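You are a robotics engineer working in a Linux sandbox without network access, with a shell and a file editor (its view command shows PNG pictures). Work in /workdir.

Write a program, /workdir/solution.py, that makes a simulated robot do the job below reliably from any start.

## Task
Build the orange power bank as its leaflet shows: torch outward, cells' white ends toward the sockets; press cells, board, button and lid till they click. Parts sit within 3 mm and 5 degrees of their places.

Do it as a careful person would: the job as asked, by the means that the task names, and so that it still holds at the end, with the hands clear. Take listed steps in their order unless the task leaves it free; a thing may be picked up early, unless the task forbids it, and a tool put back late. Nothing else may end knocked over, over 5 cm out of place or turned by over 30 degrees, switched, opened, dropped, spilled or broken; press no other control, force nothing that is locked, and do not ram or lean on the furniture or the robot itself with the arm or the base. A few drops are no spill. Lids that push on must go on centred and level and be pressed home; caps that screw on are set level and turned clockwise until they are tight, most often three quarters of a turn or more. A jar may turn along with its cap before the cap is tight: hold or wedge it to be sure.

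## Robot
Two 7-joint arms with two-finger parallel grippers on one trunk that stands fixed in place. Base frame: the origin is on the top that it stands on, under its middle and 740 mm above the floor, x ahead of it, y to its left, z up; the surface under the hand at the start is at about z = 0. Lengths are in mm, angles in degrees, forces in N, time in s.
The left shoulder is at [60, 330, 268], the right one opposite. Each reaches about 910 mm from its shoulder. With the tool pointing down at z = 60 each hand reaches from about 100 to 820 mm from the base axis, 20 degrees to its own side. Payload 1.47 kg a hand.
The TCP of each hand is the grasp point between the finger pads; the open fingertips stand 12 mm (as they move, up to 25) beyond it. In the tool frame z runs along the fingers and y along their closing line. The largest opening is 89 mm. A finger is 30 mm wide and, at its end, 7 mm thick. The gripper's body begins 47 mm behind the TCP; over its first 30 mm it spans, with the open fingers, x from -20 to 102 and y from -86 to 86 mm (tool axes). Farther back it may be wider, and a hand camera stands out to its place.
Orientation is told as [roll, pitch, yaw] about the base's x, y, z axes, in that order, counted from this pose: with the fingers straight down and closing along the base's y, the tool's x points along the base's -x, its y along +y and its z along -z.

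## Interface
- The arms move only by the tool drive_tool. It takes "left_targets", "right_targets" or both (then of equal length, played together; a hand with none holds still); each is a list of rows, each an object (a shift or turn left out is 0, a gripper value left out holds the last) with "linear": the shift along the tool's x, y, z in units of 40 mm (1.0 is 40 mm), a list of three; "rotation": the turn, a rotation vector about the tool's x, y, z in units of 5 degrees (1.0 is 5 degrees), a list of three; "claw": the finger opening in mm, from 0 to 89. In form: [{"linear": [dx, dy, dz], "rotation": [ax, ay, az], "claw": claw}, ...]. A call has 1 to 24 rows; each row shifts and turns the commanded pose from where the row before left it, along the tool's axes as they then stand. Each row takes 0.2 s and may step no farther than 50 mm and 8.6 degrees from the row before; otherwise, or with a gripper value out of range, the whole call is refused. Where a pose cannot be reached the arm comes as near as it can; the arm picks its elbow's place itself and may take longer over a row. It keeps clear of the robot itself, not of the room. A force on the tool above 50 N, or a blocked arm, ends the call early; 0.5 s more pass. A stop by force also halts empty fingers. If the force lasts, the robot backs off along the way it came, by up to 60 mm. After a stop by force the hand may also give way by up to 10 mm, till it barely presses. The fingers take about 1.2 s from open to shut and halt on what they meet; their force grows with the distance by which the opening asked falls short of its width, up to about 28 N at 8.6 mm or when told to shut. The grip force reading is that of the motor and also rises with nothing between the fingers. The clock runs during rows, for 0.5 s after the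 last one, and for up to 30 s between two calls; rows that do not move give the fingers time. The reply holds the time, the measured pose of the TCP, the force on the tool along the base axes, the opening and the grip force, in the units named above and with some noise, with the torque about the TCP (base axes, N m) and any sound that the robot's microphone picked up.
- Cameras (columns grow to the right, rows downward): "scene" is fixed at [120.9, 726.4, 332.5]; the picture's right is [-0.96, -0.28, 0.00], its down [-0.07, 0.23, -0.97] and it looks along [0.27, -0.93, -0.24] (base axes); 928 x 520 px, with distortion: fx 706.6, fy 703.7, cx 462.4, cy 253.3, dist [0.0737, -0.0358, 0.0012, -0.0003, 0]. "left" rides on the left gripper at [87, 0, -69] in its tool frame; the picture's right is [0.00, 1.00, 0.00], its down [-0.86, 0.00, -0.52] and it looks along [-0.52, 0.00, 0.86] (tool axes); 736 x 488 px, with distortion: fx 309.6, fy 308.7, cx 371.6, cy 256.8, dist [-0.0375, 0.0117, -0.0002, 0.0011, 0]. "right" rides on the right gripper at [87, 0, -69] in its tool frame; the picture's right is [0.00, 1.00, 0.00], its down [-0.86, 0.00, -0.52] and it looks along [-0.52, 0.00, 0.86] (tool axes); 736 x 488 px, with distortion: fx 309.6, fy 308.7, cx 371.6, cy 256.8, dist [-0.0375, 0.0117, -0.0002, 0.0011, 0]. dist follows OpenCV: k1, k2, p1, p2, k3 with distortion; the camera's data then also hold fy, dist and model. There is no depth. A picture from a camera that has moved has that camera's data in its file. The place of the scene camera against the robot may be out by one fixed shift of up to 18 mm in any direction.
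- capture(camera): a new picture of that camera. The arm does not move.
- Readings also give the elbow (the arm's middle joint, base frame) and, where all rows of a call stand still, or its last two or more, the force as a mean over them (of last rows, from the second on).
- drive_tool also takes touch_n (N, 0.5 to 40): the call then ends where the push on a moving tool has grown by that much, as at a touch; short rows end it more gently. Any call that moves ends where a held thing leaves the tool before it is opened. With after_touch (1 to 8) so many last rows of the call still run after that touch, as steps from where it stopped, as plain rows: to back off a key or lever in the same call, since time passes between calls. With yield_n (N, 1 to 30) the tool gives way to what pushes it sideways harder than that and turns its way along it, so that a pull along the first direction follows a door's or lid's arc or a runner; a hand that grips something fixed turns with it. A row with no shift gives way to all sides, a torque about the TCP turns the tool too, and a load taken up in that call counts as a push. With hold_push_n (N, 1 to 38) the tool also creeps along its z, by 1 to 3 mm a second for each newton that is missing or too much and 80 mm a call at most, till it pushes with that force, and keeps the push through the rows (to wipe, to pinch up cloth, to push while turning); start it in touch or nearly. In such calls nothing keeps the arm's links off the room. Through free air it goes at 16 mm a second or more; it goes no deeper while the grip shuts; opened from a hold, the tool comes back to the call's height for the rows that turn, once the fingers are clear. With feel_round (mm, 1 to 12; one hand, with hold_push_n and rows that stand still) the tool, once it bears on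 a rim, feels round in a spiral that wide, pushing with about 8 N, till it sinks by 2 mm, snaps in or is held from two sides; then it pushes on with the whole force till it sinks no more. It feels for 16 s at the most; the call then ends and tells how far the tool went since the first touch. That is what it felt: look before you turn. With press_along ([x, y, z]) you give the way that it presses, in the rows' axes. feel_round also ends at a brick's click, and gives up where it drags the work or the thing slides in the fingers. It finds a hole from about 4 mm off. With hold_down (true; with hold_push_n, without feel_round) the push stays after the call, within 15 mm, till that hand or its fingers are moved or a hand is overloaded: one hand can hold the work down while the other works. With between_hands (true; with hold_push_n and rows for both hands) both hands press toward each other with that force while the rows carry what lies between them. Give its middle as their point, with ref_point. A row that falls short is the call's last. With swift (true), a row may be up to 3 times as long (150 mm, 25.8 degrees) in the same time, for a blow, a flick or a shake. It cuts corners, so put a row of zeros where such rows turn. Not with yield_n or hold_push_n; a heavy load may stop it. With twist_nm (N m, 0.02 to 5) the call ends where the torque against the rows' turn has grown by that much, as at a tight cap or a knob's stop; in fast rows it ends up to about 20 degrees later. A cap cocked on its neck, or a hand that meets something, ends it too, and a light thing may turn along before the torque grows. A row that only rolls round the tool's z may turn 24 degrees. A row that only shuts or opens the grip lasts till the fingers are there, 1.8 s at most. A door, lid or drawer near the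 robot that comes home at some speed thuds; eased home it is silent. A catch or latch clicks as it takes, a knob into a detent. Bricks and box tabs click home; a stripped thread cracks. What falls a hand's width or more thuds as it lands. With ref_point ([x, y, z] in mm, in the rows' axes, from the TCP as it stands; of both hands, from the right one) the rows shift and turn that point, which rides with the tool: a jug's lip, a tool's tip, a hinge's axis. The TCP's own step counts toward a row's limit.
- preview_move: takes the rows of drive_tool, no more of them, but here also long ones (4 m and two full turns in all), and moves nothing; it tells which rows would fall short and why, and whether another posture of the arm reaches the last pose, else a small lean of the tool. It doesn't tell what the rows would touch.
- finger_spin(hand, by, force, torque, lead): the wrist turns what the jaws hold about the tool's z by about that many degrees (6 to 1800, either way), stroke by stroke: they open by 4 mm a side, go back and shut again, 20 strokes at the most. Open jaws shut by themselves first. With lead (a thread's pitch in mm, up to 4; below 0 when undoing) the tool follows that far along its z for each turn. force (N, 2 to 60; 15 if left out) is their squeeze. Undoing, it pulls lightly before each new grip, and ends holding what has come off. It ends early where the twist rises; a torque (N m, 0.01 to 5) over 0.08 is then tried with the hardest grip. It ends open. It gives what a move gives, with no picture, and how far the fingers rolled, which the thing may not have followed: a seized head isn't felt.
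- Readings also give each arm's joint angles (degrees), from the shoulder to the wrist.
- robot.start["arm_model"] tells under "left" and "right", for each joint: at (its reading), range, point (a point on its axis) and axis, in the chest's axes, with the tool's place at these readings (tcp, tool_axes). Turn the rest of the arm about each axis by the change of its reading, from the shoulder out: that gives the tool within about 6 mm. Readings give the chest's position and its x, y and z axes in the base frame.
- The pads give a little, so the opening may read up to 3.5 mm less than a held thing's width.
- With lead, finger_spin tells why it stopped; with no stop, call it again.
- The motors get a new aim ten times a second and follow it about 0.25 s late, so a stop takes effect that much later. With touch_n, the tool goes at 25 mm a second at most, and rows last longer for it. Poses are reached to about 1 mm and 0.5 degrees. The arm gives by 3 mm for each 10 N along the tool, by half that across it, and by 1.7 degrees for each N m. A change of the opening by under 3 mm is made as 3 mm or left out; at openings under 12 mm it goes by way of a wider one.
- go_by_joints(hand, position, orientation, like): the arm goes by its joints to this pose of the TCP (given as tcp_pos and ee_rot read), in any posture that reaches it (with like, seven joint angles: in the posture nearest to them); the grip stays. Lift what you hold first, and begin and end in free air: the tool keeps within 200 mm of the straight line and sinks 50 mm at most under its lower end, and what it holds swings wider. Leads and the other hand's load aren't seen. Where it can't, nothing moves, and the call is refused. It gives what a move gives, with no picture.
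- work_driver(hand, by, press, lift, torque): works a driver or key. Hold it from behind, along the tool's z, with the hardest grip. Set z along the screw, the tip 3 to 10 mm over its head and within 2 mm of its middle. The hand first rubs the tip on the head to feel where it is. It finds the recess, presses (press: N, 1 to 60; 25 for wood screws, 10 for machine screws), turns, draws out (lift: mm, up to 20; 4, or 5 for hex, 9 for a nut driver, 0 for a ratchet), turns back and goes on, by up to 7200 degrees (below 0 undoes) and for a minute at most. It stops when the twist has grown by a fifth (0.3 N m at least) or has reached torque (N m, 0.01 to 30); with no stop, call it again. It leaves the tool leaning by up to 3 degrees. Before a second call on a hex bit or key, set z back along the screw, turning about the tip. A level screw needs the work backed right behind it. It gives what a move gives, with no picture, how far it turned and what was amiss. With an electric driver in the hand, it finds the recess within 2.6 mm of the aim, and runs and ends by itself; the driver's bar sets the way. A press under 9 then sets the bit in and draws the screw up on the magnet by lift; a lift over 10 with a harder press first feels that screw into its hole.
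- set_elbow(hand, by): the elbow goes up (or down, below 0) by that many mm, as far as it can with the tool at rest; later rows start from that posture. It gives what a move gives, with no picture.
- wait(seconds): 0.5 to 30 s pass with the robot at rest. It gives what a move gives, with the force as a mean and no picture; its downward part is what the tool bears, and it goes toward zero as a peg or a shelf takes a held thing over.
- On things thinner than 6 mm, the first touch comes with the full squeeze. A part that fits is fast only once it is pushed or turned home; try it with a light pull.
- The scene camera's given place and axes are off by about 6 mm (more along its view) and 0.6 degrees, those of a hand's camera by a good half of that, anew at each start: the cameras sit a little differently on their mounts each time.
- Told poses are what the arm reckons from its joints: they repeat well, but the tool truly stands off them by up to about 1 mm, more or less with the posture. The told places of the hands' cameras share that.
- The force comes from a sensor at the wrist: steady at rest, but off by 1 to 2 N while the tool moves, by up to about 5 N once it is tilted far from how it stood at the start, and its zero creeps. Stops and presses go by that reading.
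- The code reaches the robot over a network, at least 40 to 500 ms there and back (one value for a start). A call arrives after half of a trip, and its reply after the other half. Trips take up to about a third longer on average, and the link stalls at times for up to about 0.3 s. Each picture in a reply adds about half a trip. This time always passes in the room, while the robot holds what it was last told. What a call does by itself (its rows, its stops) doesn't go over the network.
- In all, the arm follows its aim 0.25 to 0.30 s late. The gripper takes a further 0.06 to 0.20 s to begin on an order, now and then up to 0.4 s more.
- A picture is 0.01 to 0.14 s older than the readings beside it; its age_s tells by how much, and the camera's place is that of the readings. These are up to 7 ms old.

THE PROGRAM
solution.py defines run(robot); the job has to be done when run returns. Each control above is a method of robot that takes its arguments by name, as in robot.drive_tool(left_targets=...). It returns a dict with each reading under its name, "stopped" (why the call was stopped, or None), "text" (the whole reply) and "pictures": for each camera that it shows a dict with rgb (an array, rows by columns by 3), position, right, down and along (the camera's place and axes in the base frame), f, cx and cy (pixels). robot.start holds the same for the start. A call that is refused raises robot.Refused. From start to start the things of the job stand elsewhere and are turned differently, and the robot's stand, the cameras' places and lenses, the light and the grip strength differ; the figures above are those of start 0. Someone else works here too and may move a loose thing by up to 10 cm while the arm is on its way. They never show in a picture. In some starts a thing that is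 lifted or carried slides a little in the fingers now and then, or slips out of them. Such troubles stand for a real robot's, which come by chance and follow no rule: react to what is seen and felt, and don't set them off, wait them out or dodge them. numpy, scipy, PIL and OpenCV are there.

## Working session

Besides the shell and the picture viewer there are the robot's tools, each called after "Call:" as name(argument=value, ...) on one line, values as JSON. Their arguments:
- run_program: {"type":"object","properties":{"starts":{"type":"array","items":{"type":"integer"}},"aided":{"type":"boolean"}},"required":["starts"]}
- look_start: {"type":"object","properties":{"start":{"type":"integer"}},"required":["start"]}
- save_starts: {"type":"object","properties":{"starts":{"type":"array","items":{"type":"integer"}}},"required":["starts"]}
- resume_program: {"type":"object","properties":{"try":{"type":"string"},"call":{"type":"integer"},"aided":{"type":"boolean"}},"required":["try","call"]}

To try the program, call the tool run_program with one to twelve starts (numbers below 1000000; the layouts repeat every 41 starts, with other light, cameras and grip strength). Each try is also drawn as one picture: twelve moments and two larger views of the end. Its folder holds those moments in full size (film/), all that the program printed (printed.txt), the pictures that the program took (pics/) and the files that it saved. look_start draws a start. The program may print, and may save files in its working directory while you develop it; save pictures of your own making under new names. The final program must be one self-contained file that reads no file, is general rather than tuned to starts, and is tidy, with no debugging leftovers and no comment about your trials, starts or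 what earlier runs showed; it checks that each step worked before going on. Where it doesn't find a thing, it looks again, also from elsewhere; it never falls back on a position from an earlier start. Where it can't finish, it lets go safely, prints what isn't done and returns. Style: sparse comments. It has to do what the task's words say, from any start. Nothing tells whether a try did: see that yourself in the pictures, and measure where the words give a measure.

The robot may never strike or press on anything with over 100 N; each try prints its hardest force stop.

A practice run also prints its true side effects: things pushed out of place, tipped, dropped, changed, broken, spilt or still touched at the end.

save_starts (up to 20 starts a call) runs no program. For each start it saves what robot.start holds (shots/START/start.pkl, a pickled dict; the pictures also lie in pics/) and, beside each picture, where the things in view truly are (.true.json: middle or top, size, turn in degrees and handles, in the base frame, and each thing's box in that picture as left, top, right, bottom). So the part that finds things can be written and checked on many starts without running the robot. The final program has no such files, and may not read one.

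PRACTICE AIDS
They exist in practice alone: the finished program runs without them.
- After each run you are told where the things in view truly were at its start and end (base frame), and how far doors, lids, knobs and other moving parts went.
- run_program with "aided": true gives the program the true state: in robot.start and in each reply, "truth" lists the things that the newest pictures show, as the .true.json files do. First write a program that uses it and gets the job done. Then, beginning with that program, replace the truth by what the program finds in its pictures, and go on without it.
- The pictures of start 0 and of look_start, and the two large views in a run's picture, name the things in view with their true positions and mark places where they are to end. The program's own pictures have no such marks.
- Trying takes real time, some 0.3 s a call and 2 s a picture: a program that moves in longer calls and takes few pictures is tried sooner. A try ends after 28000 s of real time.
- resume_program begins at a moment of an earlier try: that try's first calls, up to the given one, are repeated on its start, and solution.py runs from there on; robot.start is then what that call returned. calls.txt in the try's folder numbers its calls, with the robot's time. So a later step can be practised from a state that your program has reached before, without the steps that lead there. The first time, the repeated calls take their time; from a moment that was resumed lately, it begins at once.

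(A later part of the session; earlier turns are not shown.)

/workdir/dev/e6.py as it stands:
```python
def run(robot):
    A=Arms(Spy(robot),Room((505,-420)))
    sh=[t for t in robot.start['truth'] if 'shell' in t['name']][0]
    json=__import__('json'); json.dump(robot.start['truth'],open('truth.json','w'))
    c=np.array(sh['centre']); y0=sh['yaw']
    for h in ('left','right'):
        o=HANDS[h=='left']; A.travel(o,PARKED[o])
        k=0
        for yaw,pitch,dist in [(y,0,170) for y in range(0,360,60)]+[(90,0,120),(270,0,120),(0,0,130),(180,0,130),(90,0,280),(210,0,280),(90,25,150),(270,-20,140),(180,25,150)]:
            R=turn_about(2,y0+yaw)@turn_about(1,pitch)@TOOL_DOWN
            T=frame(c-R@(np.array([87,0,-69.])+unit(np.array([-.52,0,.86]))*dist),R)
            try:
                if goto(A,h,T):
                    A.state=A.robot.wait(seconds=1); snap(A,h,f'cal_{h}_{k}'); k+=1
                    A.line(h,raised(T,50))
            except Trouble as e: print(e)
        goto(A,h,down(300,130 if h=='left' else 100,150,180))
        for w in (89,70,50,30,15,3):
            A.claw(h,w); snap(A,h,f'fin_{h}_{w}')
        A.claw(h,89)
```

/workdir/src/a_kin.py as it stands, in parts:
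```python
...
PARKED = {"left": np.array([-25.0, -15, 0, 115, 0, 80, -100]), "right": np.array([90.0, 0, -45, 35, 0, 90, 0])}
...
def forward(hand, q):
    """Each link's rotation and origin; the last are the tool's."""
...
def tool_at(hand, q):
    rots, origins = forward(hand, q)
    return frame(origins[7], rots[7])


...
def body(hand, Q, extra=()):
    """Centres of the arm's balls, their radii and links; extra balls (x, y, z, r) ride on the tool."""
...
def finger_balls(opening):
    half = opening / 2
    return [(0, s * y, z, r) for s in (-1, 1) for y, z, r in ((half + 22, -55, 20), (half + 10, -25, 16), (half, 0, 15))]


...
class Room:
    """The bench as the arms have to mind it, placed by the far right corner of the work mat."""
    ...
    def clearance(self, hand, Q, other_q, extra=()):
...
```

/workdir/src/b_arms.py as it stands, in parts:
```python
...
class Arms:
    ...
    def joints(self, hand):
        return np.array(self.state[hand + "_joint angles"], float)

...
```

```bash
cd /workdir; cat src/a_kin.py src/b_arms.py
```

```text
import heapq

import cv2
import numpy as np
from scipy import ndimage
from scipy.spatial.transform import Rotation

HANDS = ("left", "right")
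UP = np.array([0.0, 0.0, 1.0])
TOOL_DOWN = np.diag([-1.0, 1.0, -1.0])


class Trouble(Exception):
    """A step did not work out."""


# ---------------------------------------------------------------- geometry

def turn_about(axis, degrees):
    a = np.radians(degrees)
    i, j = (axis + 1) % 3, (axis + 2) % 3
    out = np.zeros(np.shape(a) + (3, 3))
    out[..., axis, axis] = 1
    out[..., i, i] = out[..., j, j] = np.cos(a)
    out[..., j, i] = np.sin(a)
    out[..., i, j] = -np.sin(a)
    return out


def frame(pos=(0, 0, 0), rot=None):
    out = np.eye(4)
    out[:3, 3] = pos
    if rot is not None:
        out[:3, :3] = rot
    return out


def flat(x, y, z=0.0, yaw=0.0):
    return frame((x, y, z), turn_about(2, yaw))


def down(x, y, z, yaw=0.0):
    return frame((x, y, z), turn_about(2, yaw) @ TOOL_DOWN)


def twist(v):
    return frame(v[:3], Rotation.from_rotvec(v[3:], degrees=True).as_matrix())


def untwist(T):
    return np.r_[T[:3, 3], Rotation.from_matrix(T[:3, :3]).as_rotvec(degrees=True)]


def inv(T):
    return frame(-T[:3, :3].T @ T[:3, 3], T[:3, :3].T)


def apply(T, points):
    return np.asarray(points, float) @ T[:3, :3].T + T[:3, 3]


def raised(T, dz):
    return frame((0, 0, dz)) @ T


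def yaw_of(T):
    return np.degrees(np.arctan2(T[1, 0], T[0, 0]))


def tilt_of(T):
    return np.degrees(np.arccos(np.clip(T[2, 2], -1, 1)))


def wrap(degrees, period=360.0):
    return (degrees + period / 2) % period - period / 2


def norm(v):
    return np.linalg.norm(v, axis=-1)


def unit(v):
    return v / (norm(v)[..., None] + 1e-12)


# ---------------------------------------------------------------- arm model

LIMITS = np.array([[-175, 175], [-116, 118], [-175, 175], [-3, 181], [-175, 175], [-95, 178], [-175, 175]], float)
SHOULDER = {"left": np.array([60.0, 330, 268]), "right": np.array([60.0, -330, 268])}
SIGNS = {"left": np.array([-1.0, 1, -1, 1, -1, 1, -1]), "right": np.ones(7)}
UPPER, FORE, WRIST = np.array([52.5, 0, 293]), np.array([-77.5, 0, 342.5]), np.array([-76, 0, 246.8])
FLANGE = np.diag([-1.0, -1.0, 1.0])
JOINT_WEIGHT = np.array([1.0, 1.0, 0.7, 0.7, 0.5, 0.5, 0.25])
PARKED = {"left": np.array([-25.0, -15, 0, 115, 0, 80, -100]), "right": np.array([90.0, 0, -45, 35, 0, 90, 0])}

# Capsules (link, end, end, radius) of the right arm; the left one is its mirror image.
CAPSULES = [
    (0, (0, 0, -240), (0, 0, -90), 48), (1, (0, 0, -60), (0, 0, -5), 46), (1, (0, -5, 0), (0, 80, 0), 47),
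    (2, (0, 82, 0), (0, 82, 110), 46), (2, (0, 60, 112), (0, 0, 112), 47), (2, (0, 0, 140), (0, 0, 170), 44),
    (3, (0, 0, 190), (30, 15, 260), 42), (3, (52, 15, 293), (52, -85, 293), 45),
    (4, (0, -85, 0), (-77, -85, 70), 43), (4, (-77, -60, 70), (-77, 0, 70), 42), (4, (-77, 0, 100), (-77, 0, 170), 40),
    (5, (0, 0, -150), (0, -55, -80), 36), (5, (0, -62, -50), (0, -62, 0), 36),
    (6, (0, -40, 0), (0, 0, 0), 38), (6, (-25, 0, 5), (-76, 0, -5), 41), (6, (-76, 0, 20), (-76, 0, 90), 40),
    (7, (0, -22, -125), (0, -22, -85), 35), (7, (0, 22, -125), (0, 22, -85), 35),
    (7, (87, 0, -72), (87, 0, -72), 21), (7, (40, 0, -112), (70, 0, -88), 10), (7, (-42, 0, -115), (-42, 0, -115), 24)]


def _balls():
    rows = []
    for link, a, b, radius in CAPSULES:
        count = 1 + int(np.ceil(norm(np.subtract(b, a)) / 32))
        rows += [(link, *p, radius) for p in np.linspace(a, b, count)]
    return np.array(rows)


BALLS = _balls()


def forward(hand, q):
    """Each link's rotation and origin; the last are the tool's."""
    a = np.asarray(q, float) * SIGNS[hand]
    rots = [np.broadcast_to(np.eye(3), a.shape[:-1] + (3, 3))]
    for i in range(7):
        rots.append(rots[-1] @ turn_about(1 if i % 2 else 2, a[..., i]))
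    rots[7] = rots[7] @ FLANGE
    shoulder = np.broadcast_to(SHOULDER[hand], a.shape[:-1] + (3,))
    elbow = shoulder + rots[3] @ UPPER
    wrist = elbow + rots[4] @ FORE
    return rots, [shoulder] * 4 + [elbow, wrist, wrist, wrist + rots[6] @ WRIST]


def tool_at(hand, q):
    rots, origins = forward(hand, q)
    return frame(origins[7], rots[7])


def postures(hand, T, step=2.0):
    """All joint sets that give the tool pose T, sampled along the last joint."""
    a7 = np.arange(-172, 172.1, step)
    R6 = T[:3, :3] @ FLANGE @ turn_about(2, -a7)
    reach = T[:3, 3] - R6 @ WRIST - SHOULDER[hand]
    c = (norm(reach) ** 2 - UPPER @ UPPER - FORE @ FORE) / (2 * norm(UPPER) * norm(FORE))
    ok = np.abs(c) < 1
    a7, R6, n = a7[ok], R6[ok], unit(reach[ok])
    a4 = np.degrees(np.arccos(c[ok]) + np.arctan2(UPPER[0], UPPER[2]) - np.arctan2(FORE[0], FORE[2]))
    bend = turn_about(1, a4)
    v = unit(UPPER + bend @ FORE)
    y = np.broadcast_to([0, 1.0, 0], v.shape)
    w = np.cross(v, y)
    k = (R6[:, :, 1] * n).sum(1)
    e1 = R6[:, :, 1] - k[:, None] * n
    cos = -(bend[:, :, 2] * v).sum(1) * k / ((bend[:, :, 2] * w).sum(1) * (norm(e1) + 1e-9))
    e1 = unit(e1)
    found = []
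    for side in (1, -1):
        swivel = cos[:, None] * e1 + side * np.sqrt(np.clip(1 - cos ** 2, 0, 1))[:, None] * np.cross(n, e1)
        R3 = np.stack([n, np.cross(swivel, n), swivel], 2) @ np.stack([v, y, w], 1)
        M = np.swapaxes(R3 @ bend, 1, 2) @ R6
        a5, a6 = np.degrees([np.arctan2(-M[:, 0, 1], M[:, 1, 1]), np.arctan2(-M[:, 2, 0], M[:, 2, 2])])
        for s in (1, -1):
            a1, a2, a3 = np.degrees([np.arctan2(s * R3[:, 1, 2], s * R3[:, 0, 2]), s * np.arccos(np.clip(R3[:, 2, 2], -1, 1)),
                                     np.arctan2(s * R3[:, 2, 1], -s * R3[:, 2, 0])])
            found.append(np.stack([a1, a2, a3, a4, a5, a6, a7], 1)[np.abs(cos) < 1] * SIGNS[hand])
    Q = np.vstack(found)
    return Q[((Q > LIMITS[:, 0] + 2) & (Q < LIMITS[:, 1] - 2)).all(1)]


def follow(hand, Q, T):
    """Joint sets after the least joint motion from Q to the tool pose T, and whether each got there."""
    Q = np.array(Q, float, ndmin=2)
    for _ in range(12):
        rots, origins = forward(hand, Q)
        miss = np.c_[T[:3, 3] - origins[7],
                     200 * Rotation.from_matrix(T[:3, :3] @ np.swapaxes(rots[7], 1, 2)).as_rotvec()]
        if norm(miss).max() < 0.05:
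            break
        axes = np.stack([rots[i + 1][:, :, 1 if i % 2 else 2] * SIGNS[hand][i] for i in range(7)], 1)
        levers = origins[7][:, None] - np.stack(origins[1:], 1)
        J = np.concatenate([np.cross(axes, levers), 200 * axes], 2)
        stride = miss * np.minimum(1, 50 / (norm(miss) + 1e-9))[:, None]
        Q += np.degrees(J @ np.linalg.solve(np.swapaxes(J, 1, 2) @ J + 25 * np.eye(6), stride[..., None]))[..., 0]
    return Q, (norm(miss) < 1) & ((Q > LIMITS[:, 0] + 1.5) & (Q < LIMITS[:, 1] - 1.5)).all(1)


def body(hand, Q, extra=()):
    """Centres of the arm's balls, their radii and links; extra balls (x, y, z, r) ride on the tool."""
    rots, origins = forward(hand, np.array(Q, float, ndmin=2))
    balls = BALLS * [1, 1, 1 if hand == "right" else -1, 1, 1]
    if len(extra):
        balls = np.vstack([balls, np.c_[np.full(len(extra), 7), extra]])
    links = balls[:, 0].astype(int)
    centres = np.concatenate([origins[i][:, None] + balls[links == i, 1:4] @ np.swapaxes(rots[i], 1, 2)
                              for i in range(8)], 1)
    return centres, balls[:, 4], links


def finger_balls(opening):
    half = opening / 2
    return [(0, s * y, z, r) for s in (-1, 1) for y, z, r in ((half + 22, -55, 20), (half + 10, -25, 16), (half, 0, 15))]


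def gaps(a, ra, b, rb):
    square = (a ** 2).sum(-1)[..., :, None] + (b ** 2).sum(-1)[..., None, :] - 2 * a @ np.swapaxes(b, -1, -2)
    return np.sqrt(np.maximum(square, 0)) - ra[:, None] - rb


class Room:
    """The bench as the arms have to mind it, placed by the far right corner of the work mat."""

    MAST = np.array([(0, 0, z, 30) for z in range(90, 900, 35)] + [(5, 0, 30, 48), (45, 0, 70, 28), (0, 0, 900, 100)], float)

    def __init__(self, corner):
        self.front, self.mat_right = corner
        self.wall = self.mat_right - 75
        self.left = self.mat_right + 690

    def clearance(self, hand, Q, other_q, extra=()):
        P, radii, links = body(hand, Q, extra)
        x, y, z = P[..., 0], P[..., 1], P[..., 2]
        leaflet = np.maximum(0.812 * (self.front + 6 - x) + 0.583 * z, z - 272)
        neighbours = np.maximum(self.left - y, z - 70)
        room = np.minimum.reduce([y - self.wall, leaflet, self.front + 225 - x, neighbours]) - radii
        arm = (links > 1) & (np.arange(len(links)) < len(BALLS))
        worst = np.minimum(room[:, links > 0].min(1), (z - radii)[:, arm].min(1) - 15)
        other = HANDS[hand == "left"]
        fixed, fixed_radii = self.MAST[:, :3], self.MAST[:, 3]
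        if other_q is not None:
            O, other_radii, _ = body(other, other_q, finger_balls(89))
            fixed, fixed_radii = np.vstack([fixed, O[0]]), np.r_[fixed_radii, other_radii]
        moving = links > 1
        worst = np.minimum(worst, gaps(P[:, moving], radii[moving], fixed, fixed_radii).min((1, 2)) - 8)
        near, far = links < 3, links > 4
        worst = np.minimum(worst, gaps(P[:, far], radii[far], P[:, near], radii[near]).min((1, 2)) - 5)
        near, far = (links == 3) | (links == 4), links == 7
        return np.minimum(worst, gaps(P[:, far], radii[far], P[:, near], radii[near]).min((1, 2)))


def strain(Q):
    """How awkward postures are: near limits, near singular, wrist turned over or elbow low."""
    edge = np.minimum(Q - LIMITS[:, 0], LIMITS[:, 1] - Q)
    return (2 * np.clip(14 - edge, 0, None).sum(-1) + 2 * np.clip(30 - np.abs(Q[..., 5]), 0, None)
            + 2 * np.clip(45 - Q[..., 3], 0, None) + 0.25 * np.abs(Q[..., 4]) + 0.05 * np.abs(Q[..., 2])
            + 0.5 * np.clip(np.abs(Q[..., 1]) - 60, 0, None))


def choose_posture(room, hand, poses, other_q, extra=(), near=None, step=2.0):
    """Best (cost, joint sets) for a chain of poses, the later ones reached by straight rows."""
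    Q = postures(hand, poses[0], step)
    if not len(Q):
        return np.inf, None
    chain, cost, alive = [], np.zeros(len(Q)), np.ones(len(Q), bool)
    if near is not None:
        cost += 0.12 * norm((Q - near) * JOINT_WEIGHT)
    for T in poses:
        if chain:
            Q, alive = follow(hand, Q, T)
        gap = room.clearance(hand, Q, other_q, extra)
        cost = cost + (strain(Q) + 0.06 * np.clip(45 - gap, 0, None) ** 2) / len(poses)
        alive &= gap > 5
        if not alive.any():
            return np.inf, None
        chain, cost, Q = [c[alive] for c in chain + [Q]], cost[alive], Q[alive]
    best = np.argmin(cost)
    return cost[best], [c[best] for c in chain]


def find_way(room, hand, start, goal, other_q, extra, floor, rng, barred=()):
    """Joint sets from start to goal, with clear joint-straight stretches between them."""
    ends = np.array([start, goal])
    end_gap = room.clearance(hand, ends, other_q, extra)
    end_z = forward(hand, ends)[1][7][:, 2]
    floor = min(floor, end_z.min() - 6)

    def price(i, j):
        a, b = nodes[i], nodes[j]
        if any(norm(a - p) < 3 and norm(b - q) < 3 for p, q in barred):
            return np.inf
        Q = np.linspace(a, b, 3 + int(norm((b - a) * JOINT_WEIGHT) / 2))
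        rots, origins = forward(hand, Q)
        if origins[7][:, 2].min() < floor:
            return np.inf
        away = norm((Q[:, None] - ends) * JOINT_WEIGHT)
        need = np.minimum(16, (end_gap - 2 + 0.25 * away).min(1))
        if (room.clearance(hand, Q, other_q, extra) < need).any():
            return np.inf
        return length[i, j] + 150 * max(0, rots[7][:, 2, 2].max() + 0.9)

    nodes = list(ends)
    for spread in (0, 25, 45, 70, 100):
        if spread:
            for q in ends:
                for dz in (0.5 * spread, 2 * spread, 4 * spread):
                    lifted, ok = follow(hand, q, raised(tool_at(hand, q), dz))
                    nodes += list(lifted[ok])
            mix = rng.uniform(0, 1, (1500, 7)) * 0.4 + rng.uniform(-0.1, 0.7, (1500, 1))
            Q = np.clip(start + mix * (goal - start) + rng.normal(0, spread * 0.5, (1500, 7)), LIMITS[:, 0] + 4, LIMITS[:, 1] - 4)
            rots, origins = forward(hand, Q)
            ok = (origins[7][:, 2] > floor + 30) & (origins[7][:, 2] < 750) & (origins[7][:, 0] > -420)
            Q = Q[ok][np.argsort(rots[7][ok, 2, 2] + rng.uniform(0, spread / 100, ok.sum()))][:300]
            nodes += list(Q[room.clearance(hand, Q, other_q, extra) > 25][:70])
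        N = np.array(nodes)
        length = norm((N[:, None] - N) * JOINT_WEIGHT) + 12
        done, heap, checks = {}, [(0.0, 0.0, 0, None, True)], 0
        while heap and 1 not in done and checks < 1500:
            _, cost, i, parent, checked = heapq.heappop(heap)
            if i in done:
                continue
            if not checked:
                checks += 1
                cost += price(parent, i) - length[parent, i]
                if np.isfinite(cost):
                    heapq.heappush(heap, (cost + 1.5 * length[i, 1] * (i != 1), cost, i, parent, True))
                continue
            done[i] = parent
            for j in range(len(N)):
                if j not in done:
                    total = cost + length[i, j]
                    heapq.heappush(heap, (total + 1.5 * length[j, 1] * (j != 1), total, j, i, False))
        if 1 in done:
            way, i = [], 1
            while i is not None:
                way.append(N[i])
                i = done[i]
            return way[::-1]
    return None


def in_stretches(hand, a, b):
    """Splits a joint-straight move until the tool keeps near a straight line in each piece."""
    path = forward(hand, np.linspace(a, b, 13))[1][7]
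    stray = norm(path - np.linspace(path[0], path[-1], 13)).max()
    if stray < 120 and path[:, 2].min() > min(path[0, 2], path[-1, 2]) - 25:
        return [b]
    return in_stretches(hand, a, (a + b) / 2) + in_stretches(hand, (a + b) / 2, b)


# ---------------------------------------------------------------- moving

class Arms:
    """Moves one hand at a time and keeps the newest readings."""

    def __init__(self, robot, room):
        self.robot, self.room = robot, room
        self.state = robot.start
        self.rng = np.random.default_rng(0)
        self.load = {hand: [] for hand in HANDS}

    def pose(self, hand):
        rot = Rotation.from_euler("xyz", self.state[hand + "_ee_rot"], degrees=True).as_matrix()
        return frame(self.state[hand + "_tcp_pos"], rot @ TOOL_DOWN)

    def joints(self, hand):
        return np.array(self.state[hand + "_joint angles"], float)

    def width(self, hand):
        return self.state[hand + "_width"]

    def force(self, hand):
        return np.array(self.state[hand + "_ft_force"], float)

    def bulk(self, hand):
        return finger_balls(self.width(hand)) + self.load[hand]

    def drive(self, hand, rows, **options):
        for i in range(0, len(rows), 24):
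            self.state = self.robot.drive_tool(**{hand + "_targets": rows[i:i + 24]}, **options)
            if self.state["stopped"]:
                break
        return self.state["stopped"]

    def rows(self, start, goal, stride):
        shift = goal[:3, 3] - start[:3, 3]
        turn = untwist(inv(start) @ goal)[3:]
        count = max(1, int(np.ceil(max(norm(shift) / stride, norm(turn) / 6))))
        axes = [start[:3, :3] @ twist(np.r_[0, 0, 0, turn * i / count])[:3, :3] for i in range(count)]
        return [{"linear": (shift @ R / count / 40).tolist(), "rotation": (turn / count / 5).tolist()} for R in axes]

    def line(self, hand, goal, stride=20.0, **options):
        """A straight move; returns why it was stopped, if it was."""
        return self.drive(hand, self.rows(self.pose(hand), goal, stride), **options)

    def settle(self, hand, goal, within=0.2, tries=4):
        for _ in range(tries):
            miss = untwist(inv(self.pose(hand)) @ goal)
            if norm(miss[:3]) < within and norm(miss[3:]) < 1.5 * within:
                break
            if self.drive(hand, self.rows(self.pose(hand), goal, 10) + [{}]):
                raise Trouble("the hand met something")

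    def claw(self, hand, opening):
        self.drive(hand, [{"claw": float(opening)}, {}, {}])

    def travel(self, hand, goal, floor=70.0):
        """Goes to a set of joint angles through free air."""
        barred = []
        for _ in range(6):
            here = self.joints(hand)
            if np.abs(here - goal).max() < 1.5:
                return
            way = find_way(self.room, hand, here, goal, self.joints(HANDS[hand == "left"]), self.bulk(hand),
                           floor, self.rng, barred)
            if way is None:
                break
            for a, b in zip(way, way[1:]):
                if not all(self.by_joints(hand, q) for q in in_stretches(hand, a, b)):
                    barred.append((a, b))
                    break
            else:
                return
        raise Trouble("no clear way for the %s arm" % hand)

    def by_joints(self, hand, q):
        T = tool_at(hand, q)
        angles = Rotation.from_matrix(T[:3, :3] @ TOOL_DOWN).as_euler("xyz", degrees=True)
        try:
            self.state = self.robot.go_by_joints(hand=hand, position=T[:3, 3].tolist(), orientation=angles.tolist(), like=q.tolist())
        except self.robot.Refused:
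            return False
        return not self.state["stopped"] and np.abs(self.joints(hand) - q).max() < 12
```

```bash
cd /workdir; cat > /tmp/p.py <<'E'
exec(open('src/a_kin.py').read())
np.set_printoptions(precision=1,suppress=True)
room=Room((505,-420))
for q in ([90,0,-45,35,0,90,0],[90,-12,-45,45,0,90,0],[90,12,-60,40,0,90,0],[90,14,-75,50,0,100,0],[90,14,-90,50,0,100,0],[90,-12,-60,50,0,100,0],[75,-12,-45,50,0,100,0],[90,15,-70,70,0,100,-100]):
    q=np.array(q,float); print(q, room.clearance('right',q,PARKED['left'],finger_balls(89)), tool_at('right',q)[:3,3], tool_at('right',q)[:3,2], forward('right',q)[1][4])
print(tool_at('left',PARKED['left']))
E
python3 /tmp/p.py; cat dev/truth.py; cat dev/v.py; cat dev/cam0.py
```

```text
[ 90.   0. -45.  35.   0.  90.   0.] [82.8] [364.9 -25.1 806.7] [ 0.6  0.6 -0.6] [  97.1 -292.9  561. ]
[ 90. -12. -45.  45.   0.  90.   0.] [13.6] [ 391.  -103.8  795.8] [ 0.5  0.6 -0.6] [  97.1 -354.6  562.3]
[ 90.  12. -60.  40.   0.  90.   0.] [118.] [450.7  -4.4 714.8] [ 0.7  0.2 -0.7] [ 105.5 -243.4  549.1]
[ 90.  14. -75.  50.   0. 100.   0.] [118.] [ 498.8 -119.9  624.6] [ 0.5 -0.1 -0.9] [ 110.7 -245.9  549. ]
[ 90.  14. -90.  50.   0. 100.   0.] [108.4] [ 514.3 -234.   653. ] [ 0.5 -0.2 -0.8] [ 112.5 -259.1  552.3]
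[ 90. -12. -60.  50.   0. 100.   0.] [-4.8] [ 453.4 -190.3  703.3] [ 0.4  0.4 -0.8] [ 105.5 -365.2  560.1]
[ 75. -12. -45.  50.   0. 100.   0.] [-2.6] [ 430.2 -189.3  722.9] [ 0.5  0.4 -0.8] [  89.5 -363.4  562.3]
[  90.   15.  -70.   70.    0.  100. -100.] [118.] [ 497.5 -110.7  471.3] [ 0.2 -0.2 -1. ] [ 109.3 -236.8  546.4]
[[  0.3  -1.    0.  424. ]
 [ -1.   -0.3   0.  499.7]
 [ -0.   -0.   -1.  334.7]
 [  0.    0.    0.    1. ]]
import json,pickle
def truth(s):
    th={}
    for c in ['scene','left','right']:
        for t in json.load(open(f'/workdir/shots/{s}/pics/000_{c}.true.json'))['things']: th[(t['name'],tuple(t['centre']))]=t
    return list(th.values())
def startof(s): return pickle.load(open(f'/workdir/shots/{s}/start.pkl','rb'))
CORNER={s:(505,-420) for s in range(20)}
CORNER.update({1:(505,-470),3:(455,-670),5:(505,-720),8:(505,-520),9:(455,-420),16:(505,-620),17:(505,-620)})
import sys,pickle,cv2,numpy as np
# usage: v.py out scale file[:x0,y0,x1,y1] ...
out=sys.argv[1]; sc=float(sys.argv[2]); ims=[]
for a in sys.argv[3:]:
    f,_,c=a.partition(':')
    im=cv2.cvtColor(pickle.load(open(f,'rb'))['rgb'],cv2.COLOR_RGB2BGR) if f.endswith('pkl') else cv2.imread(f)
    if c:
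        x0,y0,x1,y1=map(int,c.split(',')); im=im[y0:y1,x0:x1]
    ims.append(cv2.resize(im,None,fx=sc,fy=sc,interpolation=cv2.INTER_CUBIC))
W=1560
rows=[];cur=[]
for im in ims:
    if cur and sum(i.shape[1] for i in cur)+im.shape[1]>W: rows.append(cur);cur=[]
    cur.append(im)
rows.append(cur)
R=[]
for r in rows:
    h=max(i.shape[0] for i in r); R.append(np.hstack([cv2.copyMakeBorder(i,0,h-i.shape[0],0,0,0) for i in r]))
w=max(r.shape[1] for r in R)
cv2.imwrite(out,np.vstack([cv2.copyMakeBorder(r,0,0,0,w-r.shape[1],0) for r in R]))
import json
def loadpic(f):
    if f.endswith('pkl'): return pickle.load(open(f,'rb'))
    p=json.load(open(f[:-4]+'.json')); p['rgb']=cv2.cvtColor(cv2.imread(f),cv2.COLOR_BGR2RGB); return p
def camR(p):
    return Rot.from_matrix(np.array([p['right'],p['down'],p['along']],float).T).as_matrix()
def proj(p,X):
    X=np.asarray(X,float); c=(X-np.array(p['position']))@camR(p); z=np.maximum(c[...,2],1e-3); x=c[...,0]/z;y=c[...,1]/z
    k1,k2,p1,p2,k3=p['dist']; r=np.minimum(x*x+y*y,3); g=1+k1*r+k2*r*r
    return np.stack([p['f']*(x*g+2*p1*x*y+p2*(r+2*x*x))+p['cx'],p['fy']*(y*g+p1*(r+2*y*y)+2*p2*x*y)+p['cy']],-1),c[...,2]
def ray(p,uv):
    K=np.array([[p['f'],0,p['cx']],[0,p['fy'],p['cy']],[0,0,1]])
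    n=cv2.undistortPoints(np.array(uv,float).reshape(-1,1,2),K,np.array(p['dist'],float)).reshape(-1,2)
    return np.c_[n,np.ones(len(n))]@camR(p).T
def onz(p,uv,z=0):
    d=ray(p,uv); o=np.array(p['position']); return o+d*((z-o[2])/d[:,2])[:,None]
def ortho(p,o,u,v,w,h,res):
    a,b_=np.meshgrid(np.arange(0,w,res),np.arange(0,h,res))
    X=np.array(o)+a[...,None]*np.array(u)+b_[...,None]*np.array(v)
    uv,z=proj(p,X); uv[z<10]=-10
    return cv2.remap(p['rgb'],uv[...,0].astype('f4'),uv[...,1].astype('f4'),cv2.INTER_CUBIC)
def save(f,im): cv2.imwrite(f,cv2.cvtColor(im,cv2.COLOR_RGB2BGR))
```

```bash
cd /workdir; python3 - <<'E'
s=open('src/a_kin.py').read()
s=s.replace('np.array([90.0, 0, -45, 35, 0, 90, 0])','np.array([85.0, 14, -90, 48, 0, 100, -90])')
open('src/a_kin.py','w').write(s)
s=open('src/b_arms.py').read()
s=s.replace('''        return not self.state["stopped"] and np.abs(self.joints(hand) - q).max() < 12''','''        return not self.state["stopped"] and np.abs(self.joints(hand) - q).max() < 15''')
open('src/b_arms.py','w').write(s)
E
cat src/a_kin.py src/b_arms.py dev/dbg.py dev/e6.py > solution.py
```

```text
(no output)
```

Call:
run_program(starts=[12,13,18], aided=true)

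```text
start 12: the program ran to its end; ended at 241 s after 156 calls; force stops 0; side effects: none; picture: runs/010_start12/film.png
truly, at the start (base frame, mm): orange bank shell middle [254.0, -65.0, 6.0], turned 2.0 degrees; white torch plate middle [237.0, -203.0, 15.0], turned -97.0 degrees; blue contact plate middle [233.0, -241.0, 15.0], turned -97.0 degrees; black socket plate middle [228.0, -278.0, 15.0], turned -97.0 degrees; grey foam pad middle [283.0, -380.0, 15.0], turned -76.0 degrees; grey foam pad middle [344.0, -365.0, 15.0], turned -76.0 degrees; green battery cell middle [356.0, 30.0, 9.0], turned 159.0 degrees; green battery cell middle [320.0, -155.0, 9.0], turned 46.0 degrees; green battery cell middle [61.0, 100.0, 9.0], turned -124.0 degrees; green battery cell middle [476.0, -101.0, 9.0], turned 113.0 degrees; red power board middle [344.0, -251.0, 17.0], turned -85.0 degrees; yellow push button middle [453.0, -265.0, 7.0], turned -56.0 degrees; orange bank lid middle [407.0, -104.0, 7.0], turned -92.0 degrees; power board rest middle [344.0, -250.0, 7.0], turned -85.0 degrees; foam pad rest middle [314.0, -372.0, 7.0], turned -76.0 degrees; white cell rest middle [211.0, 46.0, 3.0], turned -99.0 degrees
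truly, at the end (base frame, mm): orange bank shell middle [212.0, -93.0, 6.0], turned 2.0 degrees; white torch plate middle [237.0, -203.0, 15.0], turned -97.0 degrees; blue contact plate middle [233.0, -241.0, 15.0], turned -97.0 degrees; black socket plate middle [228.0, -278.0, 15.0], turned -97.0 degrees; grey foam pad middle [283.0, -380.0, 15.0], turned -76.0 degrees; green battery cell middle [356.0, 30.0, 9.0], turned 159.0 degrees; green battery cell middle [320.0, -155.0, 9.0], turned 46.0 degrees; green battery cell middle [61.0, 100.0, 9.0], turned -124.0 degrees; green battery cell middle [476.0, -101.0, 9.0], turned 113.0 degrees; orange bank lid middle [407.0, -104.0, 7.0], turned -92.0 degrees; white cell rest middle [211.0, 46.0, 3.0], turned -99.0 degrees; purple back cover middle [325.0, 450.0, 35.0], turned -90.0 degrees; leaflet middle [619.0, 450.0, 133.0], turned -90.0 degrees; clamped phone middle [329.0, 450.0, 19.0], turned -90.0 degrees; red scrap tray middle [380.0, 605.0, 10.0], turned -90.0 degrees; port board rest middle [265.0, 585.0, 7.0], turned -90.0 degrees

start 13: the program ran to its end; ended at 278 s after 154 calls; force stops 0; side effects: none; picture: runs/010_start13/film.png
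truly, at the start (base frame, mm): orange bank shell middle [309.0, -130.0, 6.0], turned -84.0 degrees; white torch plate middle [256.0, -257.0, 15.0], turned -89.0 degrees; blue contact plate middle [256.0, -295.0, 15.0], turned -89.0 degrees; black socket plate middle [257.0, -333.0, 15.0], turned -89.0 degrees; grey foam pad middle [413.0, -298.0, 15.0], turned -88.0 degrees; grey foam pad middle [475.0, -296.0, 15.0], turned -88.0 degrees; green battery cell middle [165.0, -217.0, 9.0], turned -26.0 degrees; green battery cell middle [99.0, 48.0, 9.0], turned 109.0 degrees; green battery cell middle [470.0, -33.0, 9.0], turned -89.0 degrees; red power board middle [331.0, -306.0, 17.0], turned -86.0 degrees; yellow push button middle [303.0, -379.0, 7.0], turned -65.0 degrees; orange bank lid middle [402.0, -137.0, 7.0], turned -96.0 degrees; leaflet middle [619.0, -112.0, 133.0], turned -89.0 degrees; white cell rest middle [305.0, 45.0, 3.0], turned -90.0 degrees; power board rest middle [331.0, -305.0, 7.0], turned -86.0 degrees; grey plate rest middle [256.0, -295.0, 5.0], turned -89.0 degrees
truly, at the end (base frame, mm): orange bank shell middle [309.0, -130.0, 6.0], turned -84.0 degrees; grey foam pad middle [413.0, -298.0, 15.0], turned -88.0 degrees; grey foam pad middle [475.0, -296.0, 15.0], turned -88.0 degrees; green battery cell middle [169.0, -139.0, 9.0], turned -113.0 degrees; green battery cell middle [165.0, -217.0, 9.0], turned -26.0 degrees; green battery cell middle [99.0, 48.0, 9.0], turned 109.0 degrees; green battery cell middle [470.0, -33.0, 9.0], turned -89.0 degrees; red power board middle [331.0, -306.0, 17.0], turned -86.0 degrees; yellow push button middle [303.0, -379.0, 7.0], turned -65.0 degrees; orange bank lid middle [402.0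, -137.0, 7.0], turned -96.0 degrees; white cell rest middle [305.0, 45.0, 3.0], turned -90.0 degrees; purple back cover middle [325.0, 450.0, 35.0], turned -90.0 degrees; leaflet middle [619.0, 450.0, 133.0], turned -90.0 degrees; clamped phone middle [329.0, 450.0, 19.0], turned -90.0 degrees; port board rest middle [265.0, 585.0, 7.0], turned -90.0 degrees; leaflet middle [619.0, -112.0, 133.0], turned -89.0 degrees

start 18: the program ran to its end; ended at 263 s after 163 calls; force stops 0; side effects: none; picture: runs/010_start18/film.png
truly, at the start (base frame, mm): orange bank shell middle [293.0, -115.0, 6.0], turned 122.0 degrees; white torch plate middle [242.0, -271.0, 15.0], turned -97.0 degrees; blue contact plate middle [237.0, -308.0, 15.0], turned -97.0 degrees; black socket plate middle [232.0, -346.0, 15.0], turned -97.0 degrees; grey foam pad middle [320.0, -406.0, 15.0], turned -61.0 degrees; grey foam pad middle [374.0, -377.0, 15.0], turned -61.0 degrees; green battery cell middle [346.0, 171.0, 9.0], turned -156.0 degrees; green battery cell middle [163.0, 33.0, 9.0], turned 84.0 degrees; green battery cell middle [456.0, 55.0, 9.0], turned 39.0 degrees; red power board middle [361.0, -283.0, 17.0], turned -92.0 degrees; yellow push button middle [489.0, -164.0, 7.0], turned -70.0 degrees; orange bank lid middle [414.0, -138.0, 7.0], turned -85.0 degrees; power board rest middle [361.0, -283.0, 7.0], turned -92.0 degrees; white cell rest middle [305.0, 45.0, 3.0], turned -90.0 degrees; leaflet middle [619.0, -146.0, 133.0], turned -88.0 degrees; foam pad rest middle [347.0, -392.0, 7.0], turned -61.0 degrees
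truly, at the end (base frame, mm): orange bank shell middle [287.0, -116.0, 6.0], turned 118.0 degrees; white torch plate middle [242.0, -271.0, 15.0], turned -97.0 degrees; blue contact plate middle [237.0, -308.0, 15.0], turned -97.0 degrees; black socket plate middle [232.0, -346.0, 15.0], turned -97.0 degrees; grey foam pad middle [320.0, -406.0, 15.0], turned -61.0 degrees; grey foam pad middle [374.0, -377.0, 15.0], turned -61.0 degrees; green battery cell middle [346.0, 171.0, 9.0], turned -156.0 degrees; green battery cell middle [99.0, -174.0, 9.0], turned 93.0 degrees; green battery cell middle [163.0, 33.0, 9.0], turned 84.0 degrees; green battery cell middle [456.0, 55.0, 9.0], turned 39.0 degrees; red power board middle [361.0, -283.0, 17.0], turned -92.0 degrees; yellow push button middle [489.0, -164.0, 7.0], turned -70.0 degrees; orange bank lid middle [369.0, -147.0, 7.0], turned -82.0 degrees; white cell rest middle [305.0, 45.0, 3.0], turned -90.0 degrees; leaflet middle [619.0, 450.0, 133.0], turned -90.0 degrees; clamped phone middle [329.0, 450.0, 19.0], turned -90.0 degrees
#116 drive_tool right {} t=190.1 p=[313.6, -100.8, 82.4] r=[-0.4, -0.6, 32.7] F=[0.3, 0.1, 0.3] M=[-0.02, 0.04, -0.02] w=88.8 g=0.1 q=[98.3, -16.7, -58.7, 153.6, -24.7, 37.3, -152.1] ['the right forearm leant on something, up to 36 N', 'stopped in row 3 (right hand): the arm was blocked (forearm on something outside); the commanded pose is now the measured one']
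```

```bash
cd /workdir; sed -n 110,120p runs/010_start18/log.txt | cut -c1-330; ls runs/010_start13 | head -80; cat > /tmp/p.py <<'E'
exec(open('src/a_kin.py').read())
np.set_printoptions(precision=1,suppress=True)
room=Room((505,-420))
q=np.array([98.3, -16.7, -58.7, 153.6, -24.7, 37.3, -152.1])
print(room.clearance('right',q,PARKED['left'],finger_balls(89)))
P,r,l=body('right',q); i=np.argmin(P[0,:,1]-r); print(P[0,i],r[i],l[i])
E
python3 /tmp/p.py
```

```text
#110 capture None {'camera': 'right'}
#111 drive_tool right {} t=180.7 p=[270.8, -128.2, 89.6] r=[0.1, 0.3, -147.7] F=[0.3, 0.7, 0.4] M=[-0.12, 0.06, -0.01] w=88.8 g=0.0 q=[45.8, -20.9, -2.2, 163.3, -1.5, 37.3, 12.7]
#112 go_by_joints right {} t=184.8 p=[314.5, -10.1, 104.9] r=[-4.4, -5.3, 32.8] F=[0.7, -0.1, -0.2] M=[0.01, 0.09, 0.0] w=88.8 g=0.1 q=[113.9, -4.1, -60.5, 142.5, -16.0, 37.1, -146.6] dq=5.0
#113 go_by_joints right {} t=186.0 p=[314.0, -101.7, 39.6] r=[0.1, 0.2, 32.1] F=[0.2, 0.2, 0.7] M=[-0.04, 0.02, -0.03] w=88.8 g=0.0 q=[122.7, -5.5, -83.0, 155.0, -12.0, 26.4, -161.6] dq=1.9
#114 wait None {'seconds': 1}
#115 capture None {'camera': 'right'}
#116 drive_tool right {} t=190.1 p=[313.6, -100.8, 82.4] r=[-0.4, -0.6, 32.7] F=[0.3, 0.1, 0.3] M=[-0.02, 0.04, -0.02] w=88.8 g=0.1 q=[98.3, -16.7, -58.7, 153.6, -24.7, 37.3, -152.1] ['the right forearm leant on something, up to 36 N', 'stopped in row 3 (right hand): the arm was blocked (forearm on something outside); the comman
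#117 go_by_joints right {} t=196.0 p=[282.1, -98.2, 48.6] r=[-0.1, 0.1, 122.2] F=[0.5, 0.5, 0.2] M=[-0.09, 0.07, -0.02] w=88.8 g=0.1 q=[57.3, -6.5, -11.6, 159.3, -3.2, 27.0, 106.4] dq=0.9
#118 wait None {'seconds': 1}
#119 capture None {'camera': 'right'}
#120 drive_tool right {} t=199.0 p=[283.2, -98.6, 98.2] r=[0.0, 0.0, 121.7] F=[0.5, 0.0, 0.8] M=[-0.01, 0.07, -0.01] w=88.8 g=0.0 q=[55.9, -16.0, -10.4, 157.0, -4.5, 38.8, 107.7]
cal_left_0.pkl
cal_left_1.pkl
cal_left_10.pkl
cal_left_11.pkl
cal_left_12.pkl
cal_left_13.pkl
cal_left_14.pkl
cal_left_2.pkl
cal_left_3.pkl
cal_left_4.pkl
cal_left_5.pkl
cal_left_6.pkl
cal_left_7.pkl
cal_left_8.pkl
cal_left_9.pkl
cal_right_0.pkl
cal_right_1.pkl
cal_right_10.pkl
cal_right_11.pkl
cal_right_12.pkl
cal_right_13.pkl
cal_right_14.pkl
cal_right_2.pkl
cal_right_3.pkl
cal_right_4.pkl
cal_right_5.pkl
cal_right_6.pkl
cal_right_7.pkl
cal_right_8.pkl
cal_right_9.pkl
calls.txt
film
film.png
fin_left_15.pkl
fin_left_3.pkl
fin_left_30.pkl
fin_left_50.pkl
fin_left_70.pkl
fin_left_89.pkl
fin_right_15.pkl
fin_right_3.pkl
fin_right_30.pkl
fin_right_50.pkl
fin_right_70.pkl
fin_right_89.pkl
log.txt
pics
printed.txt
solution.py
truth.json
[6.2]
[ 166.1 -443.8  535.5] 45.0 3
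```

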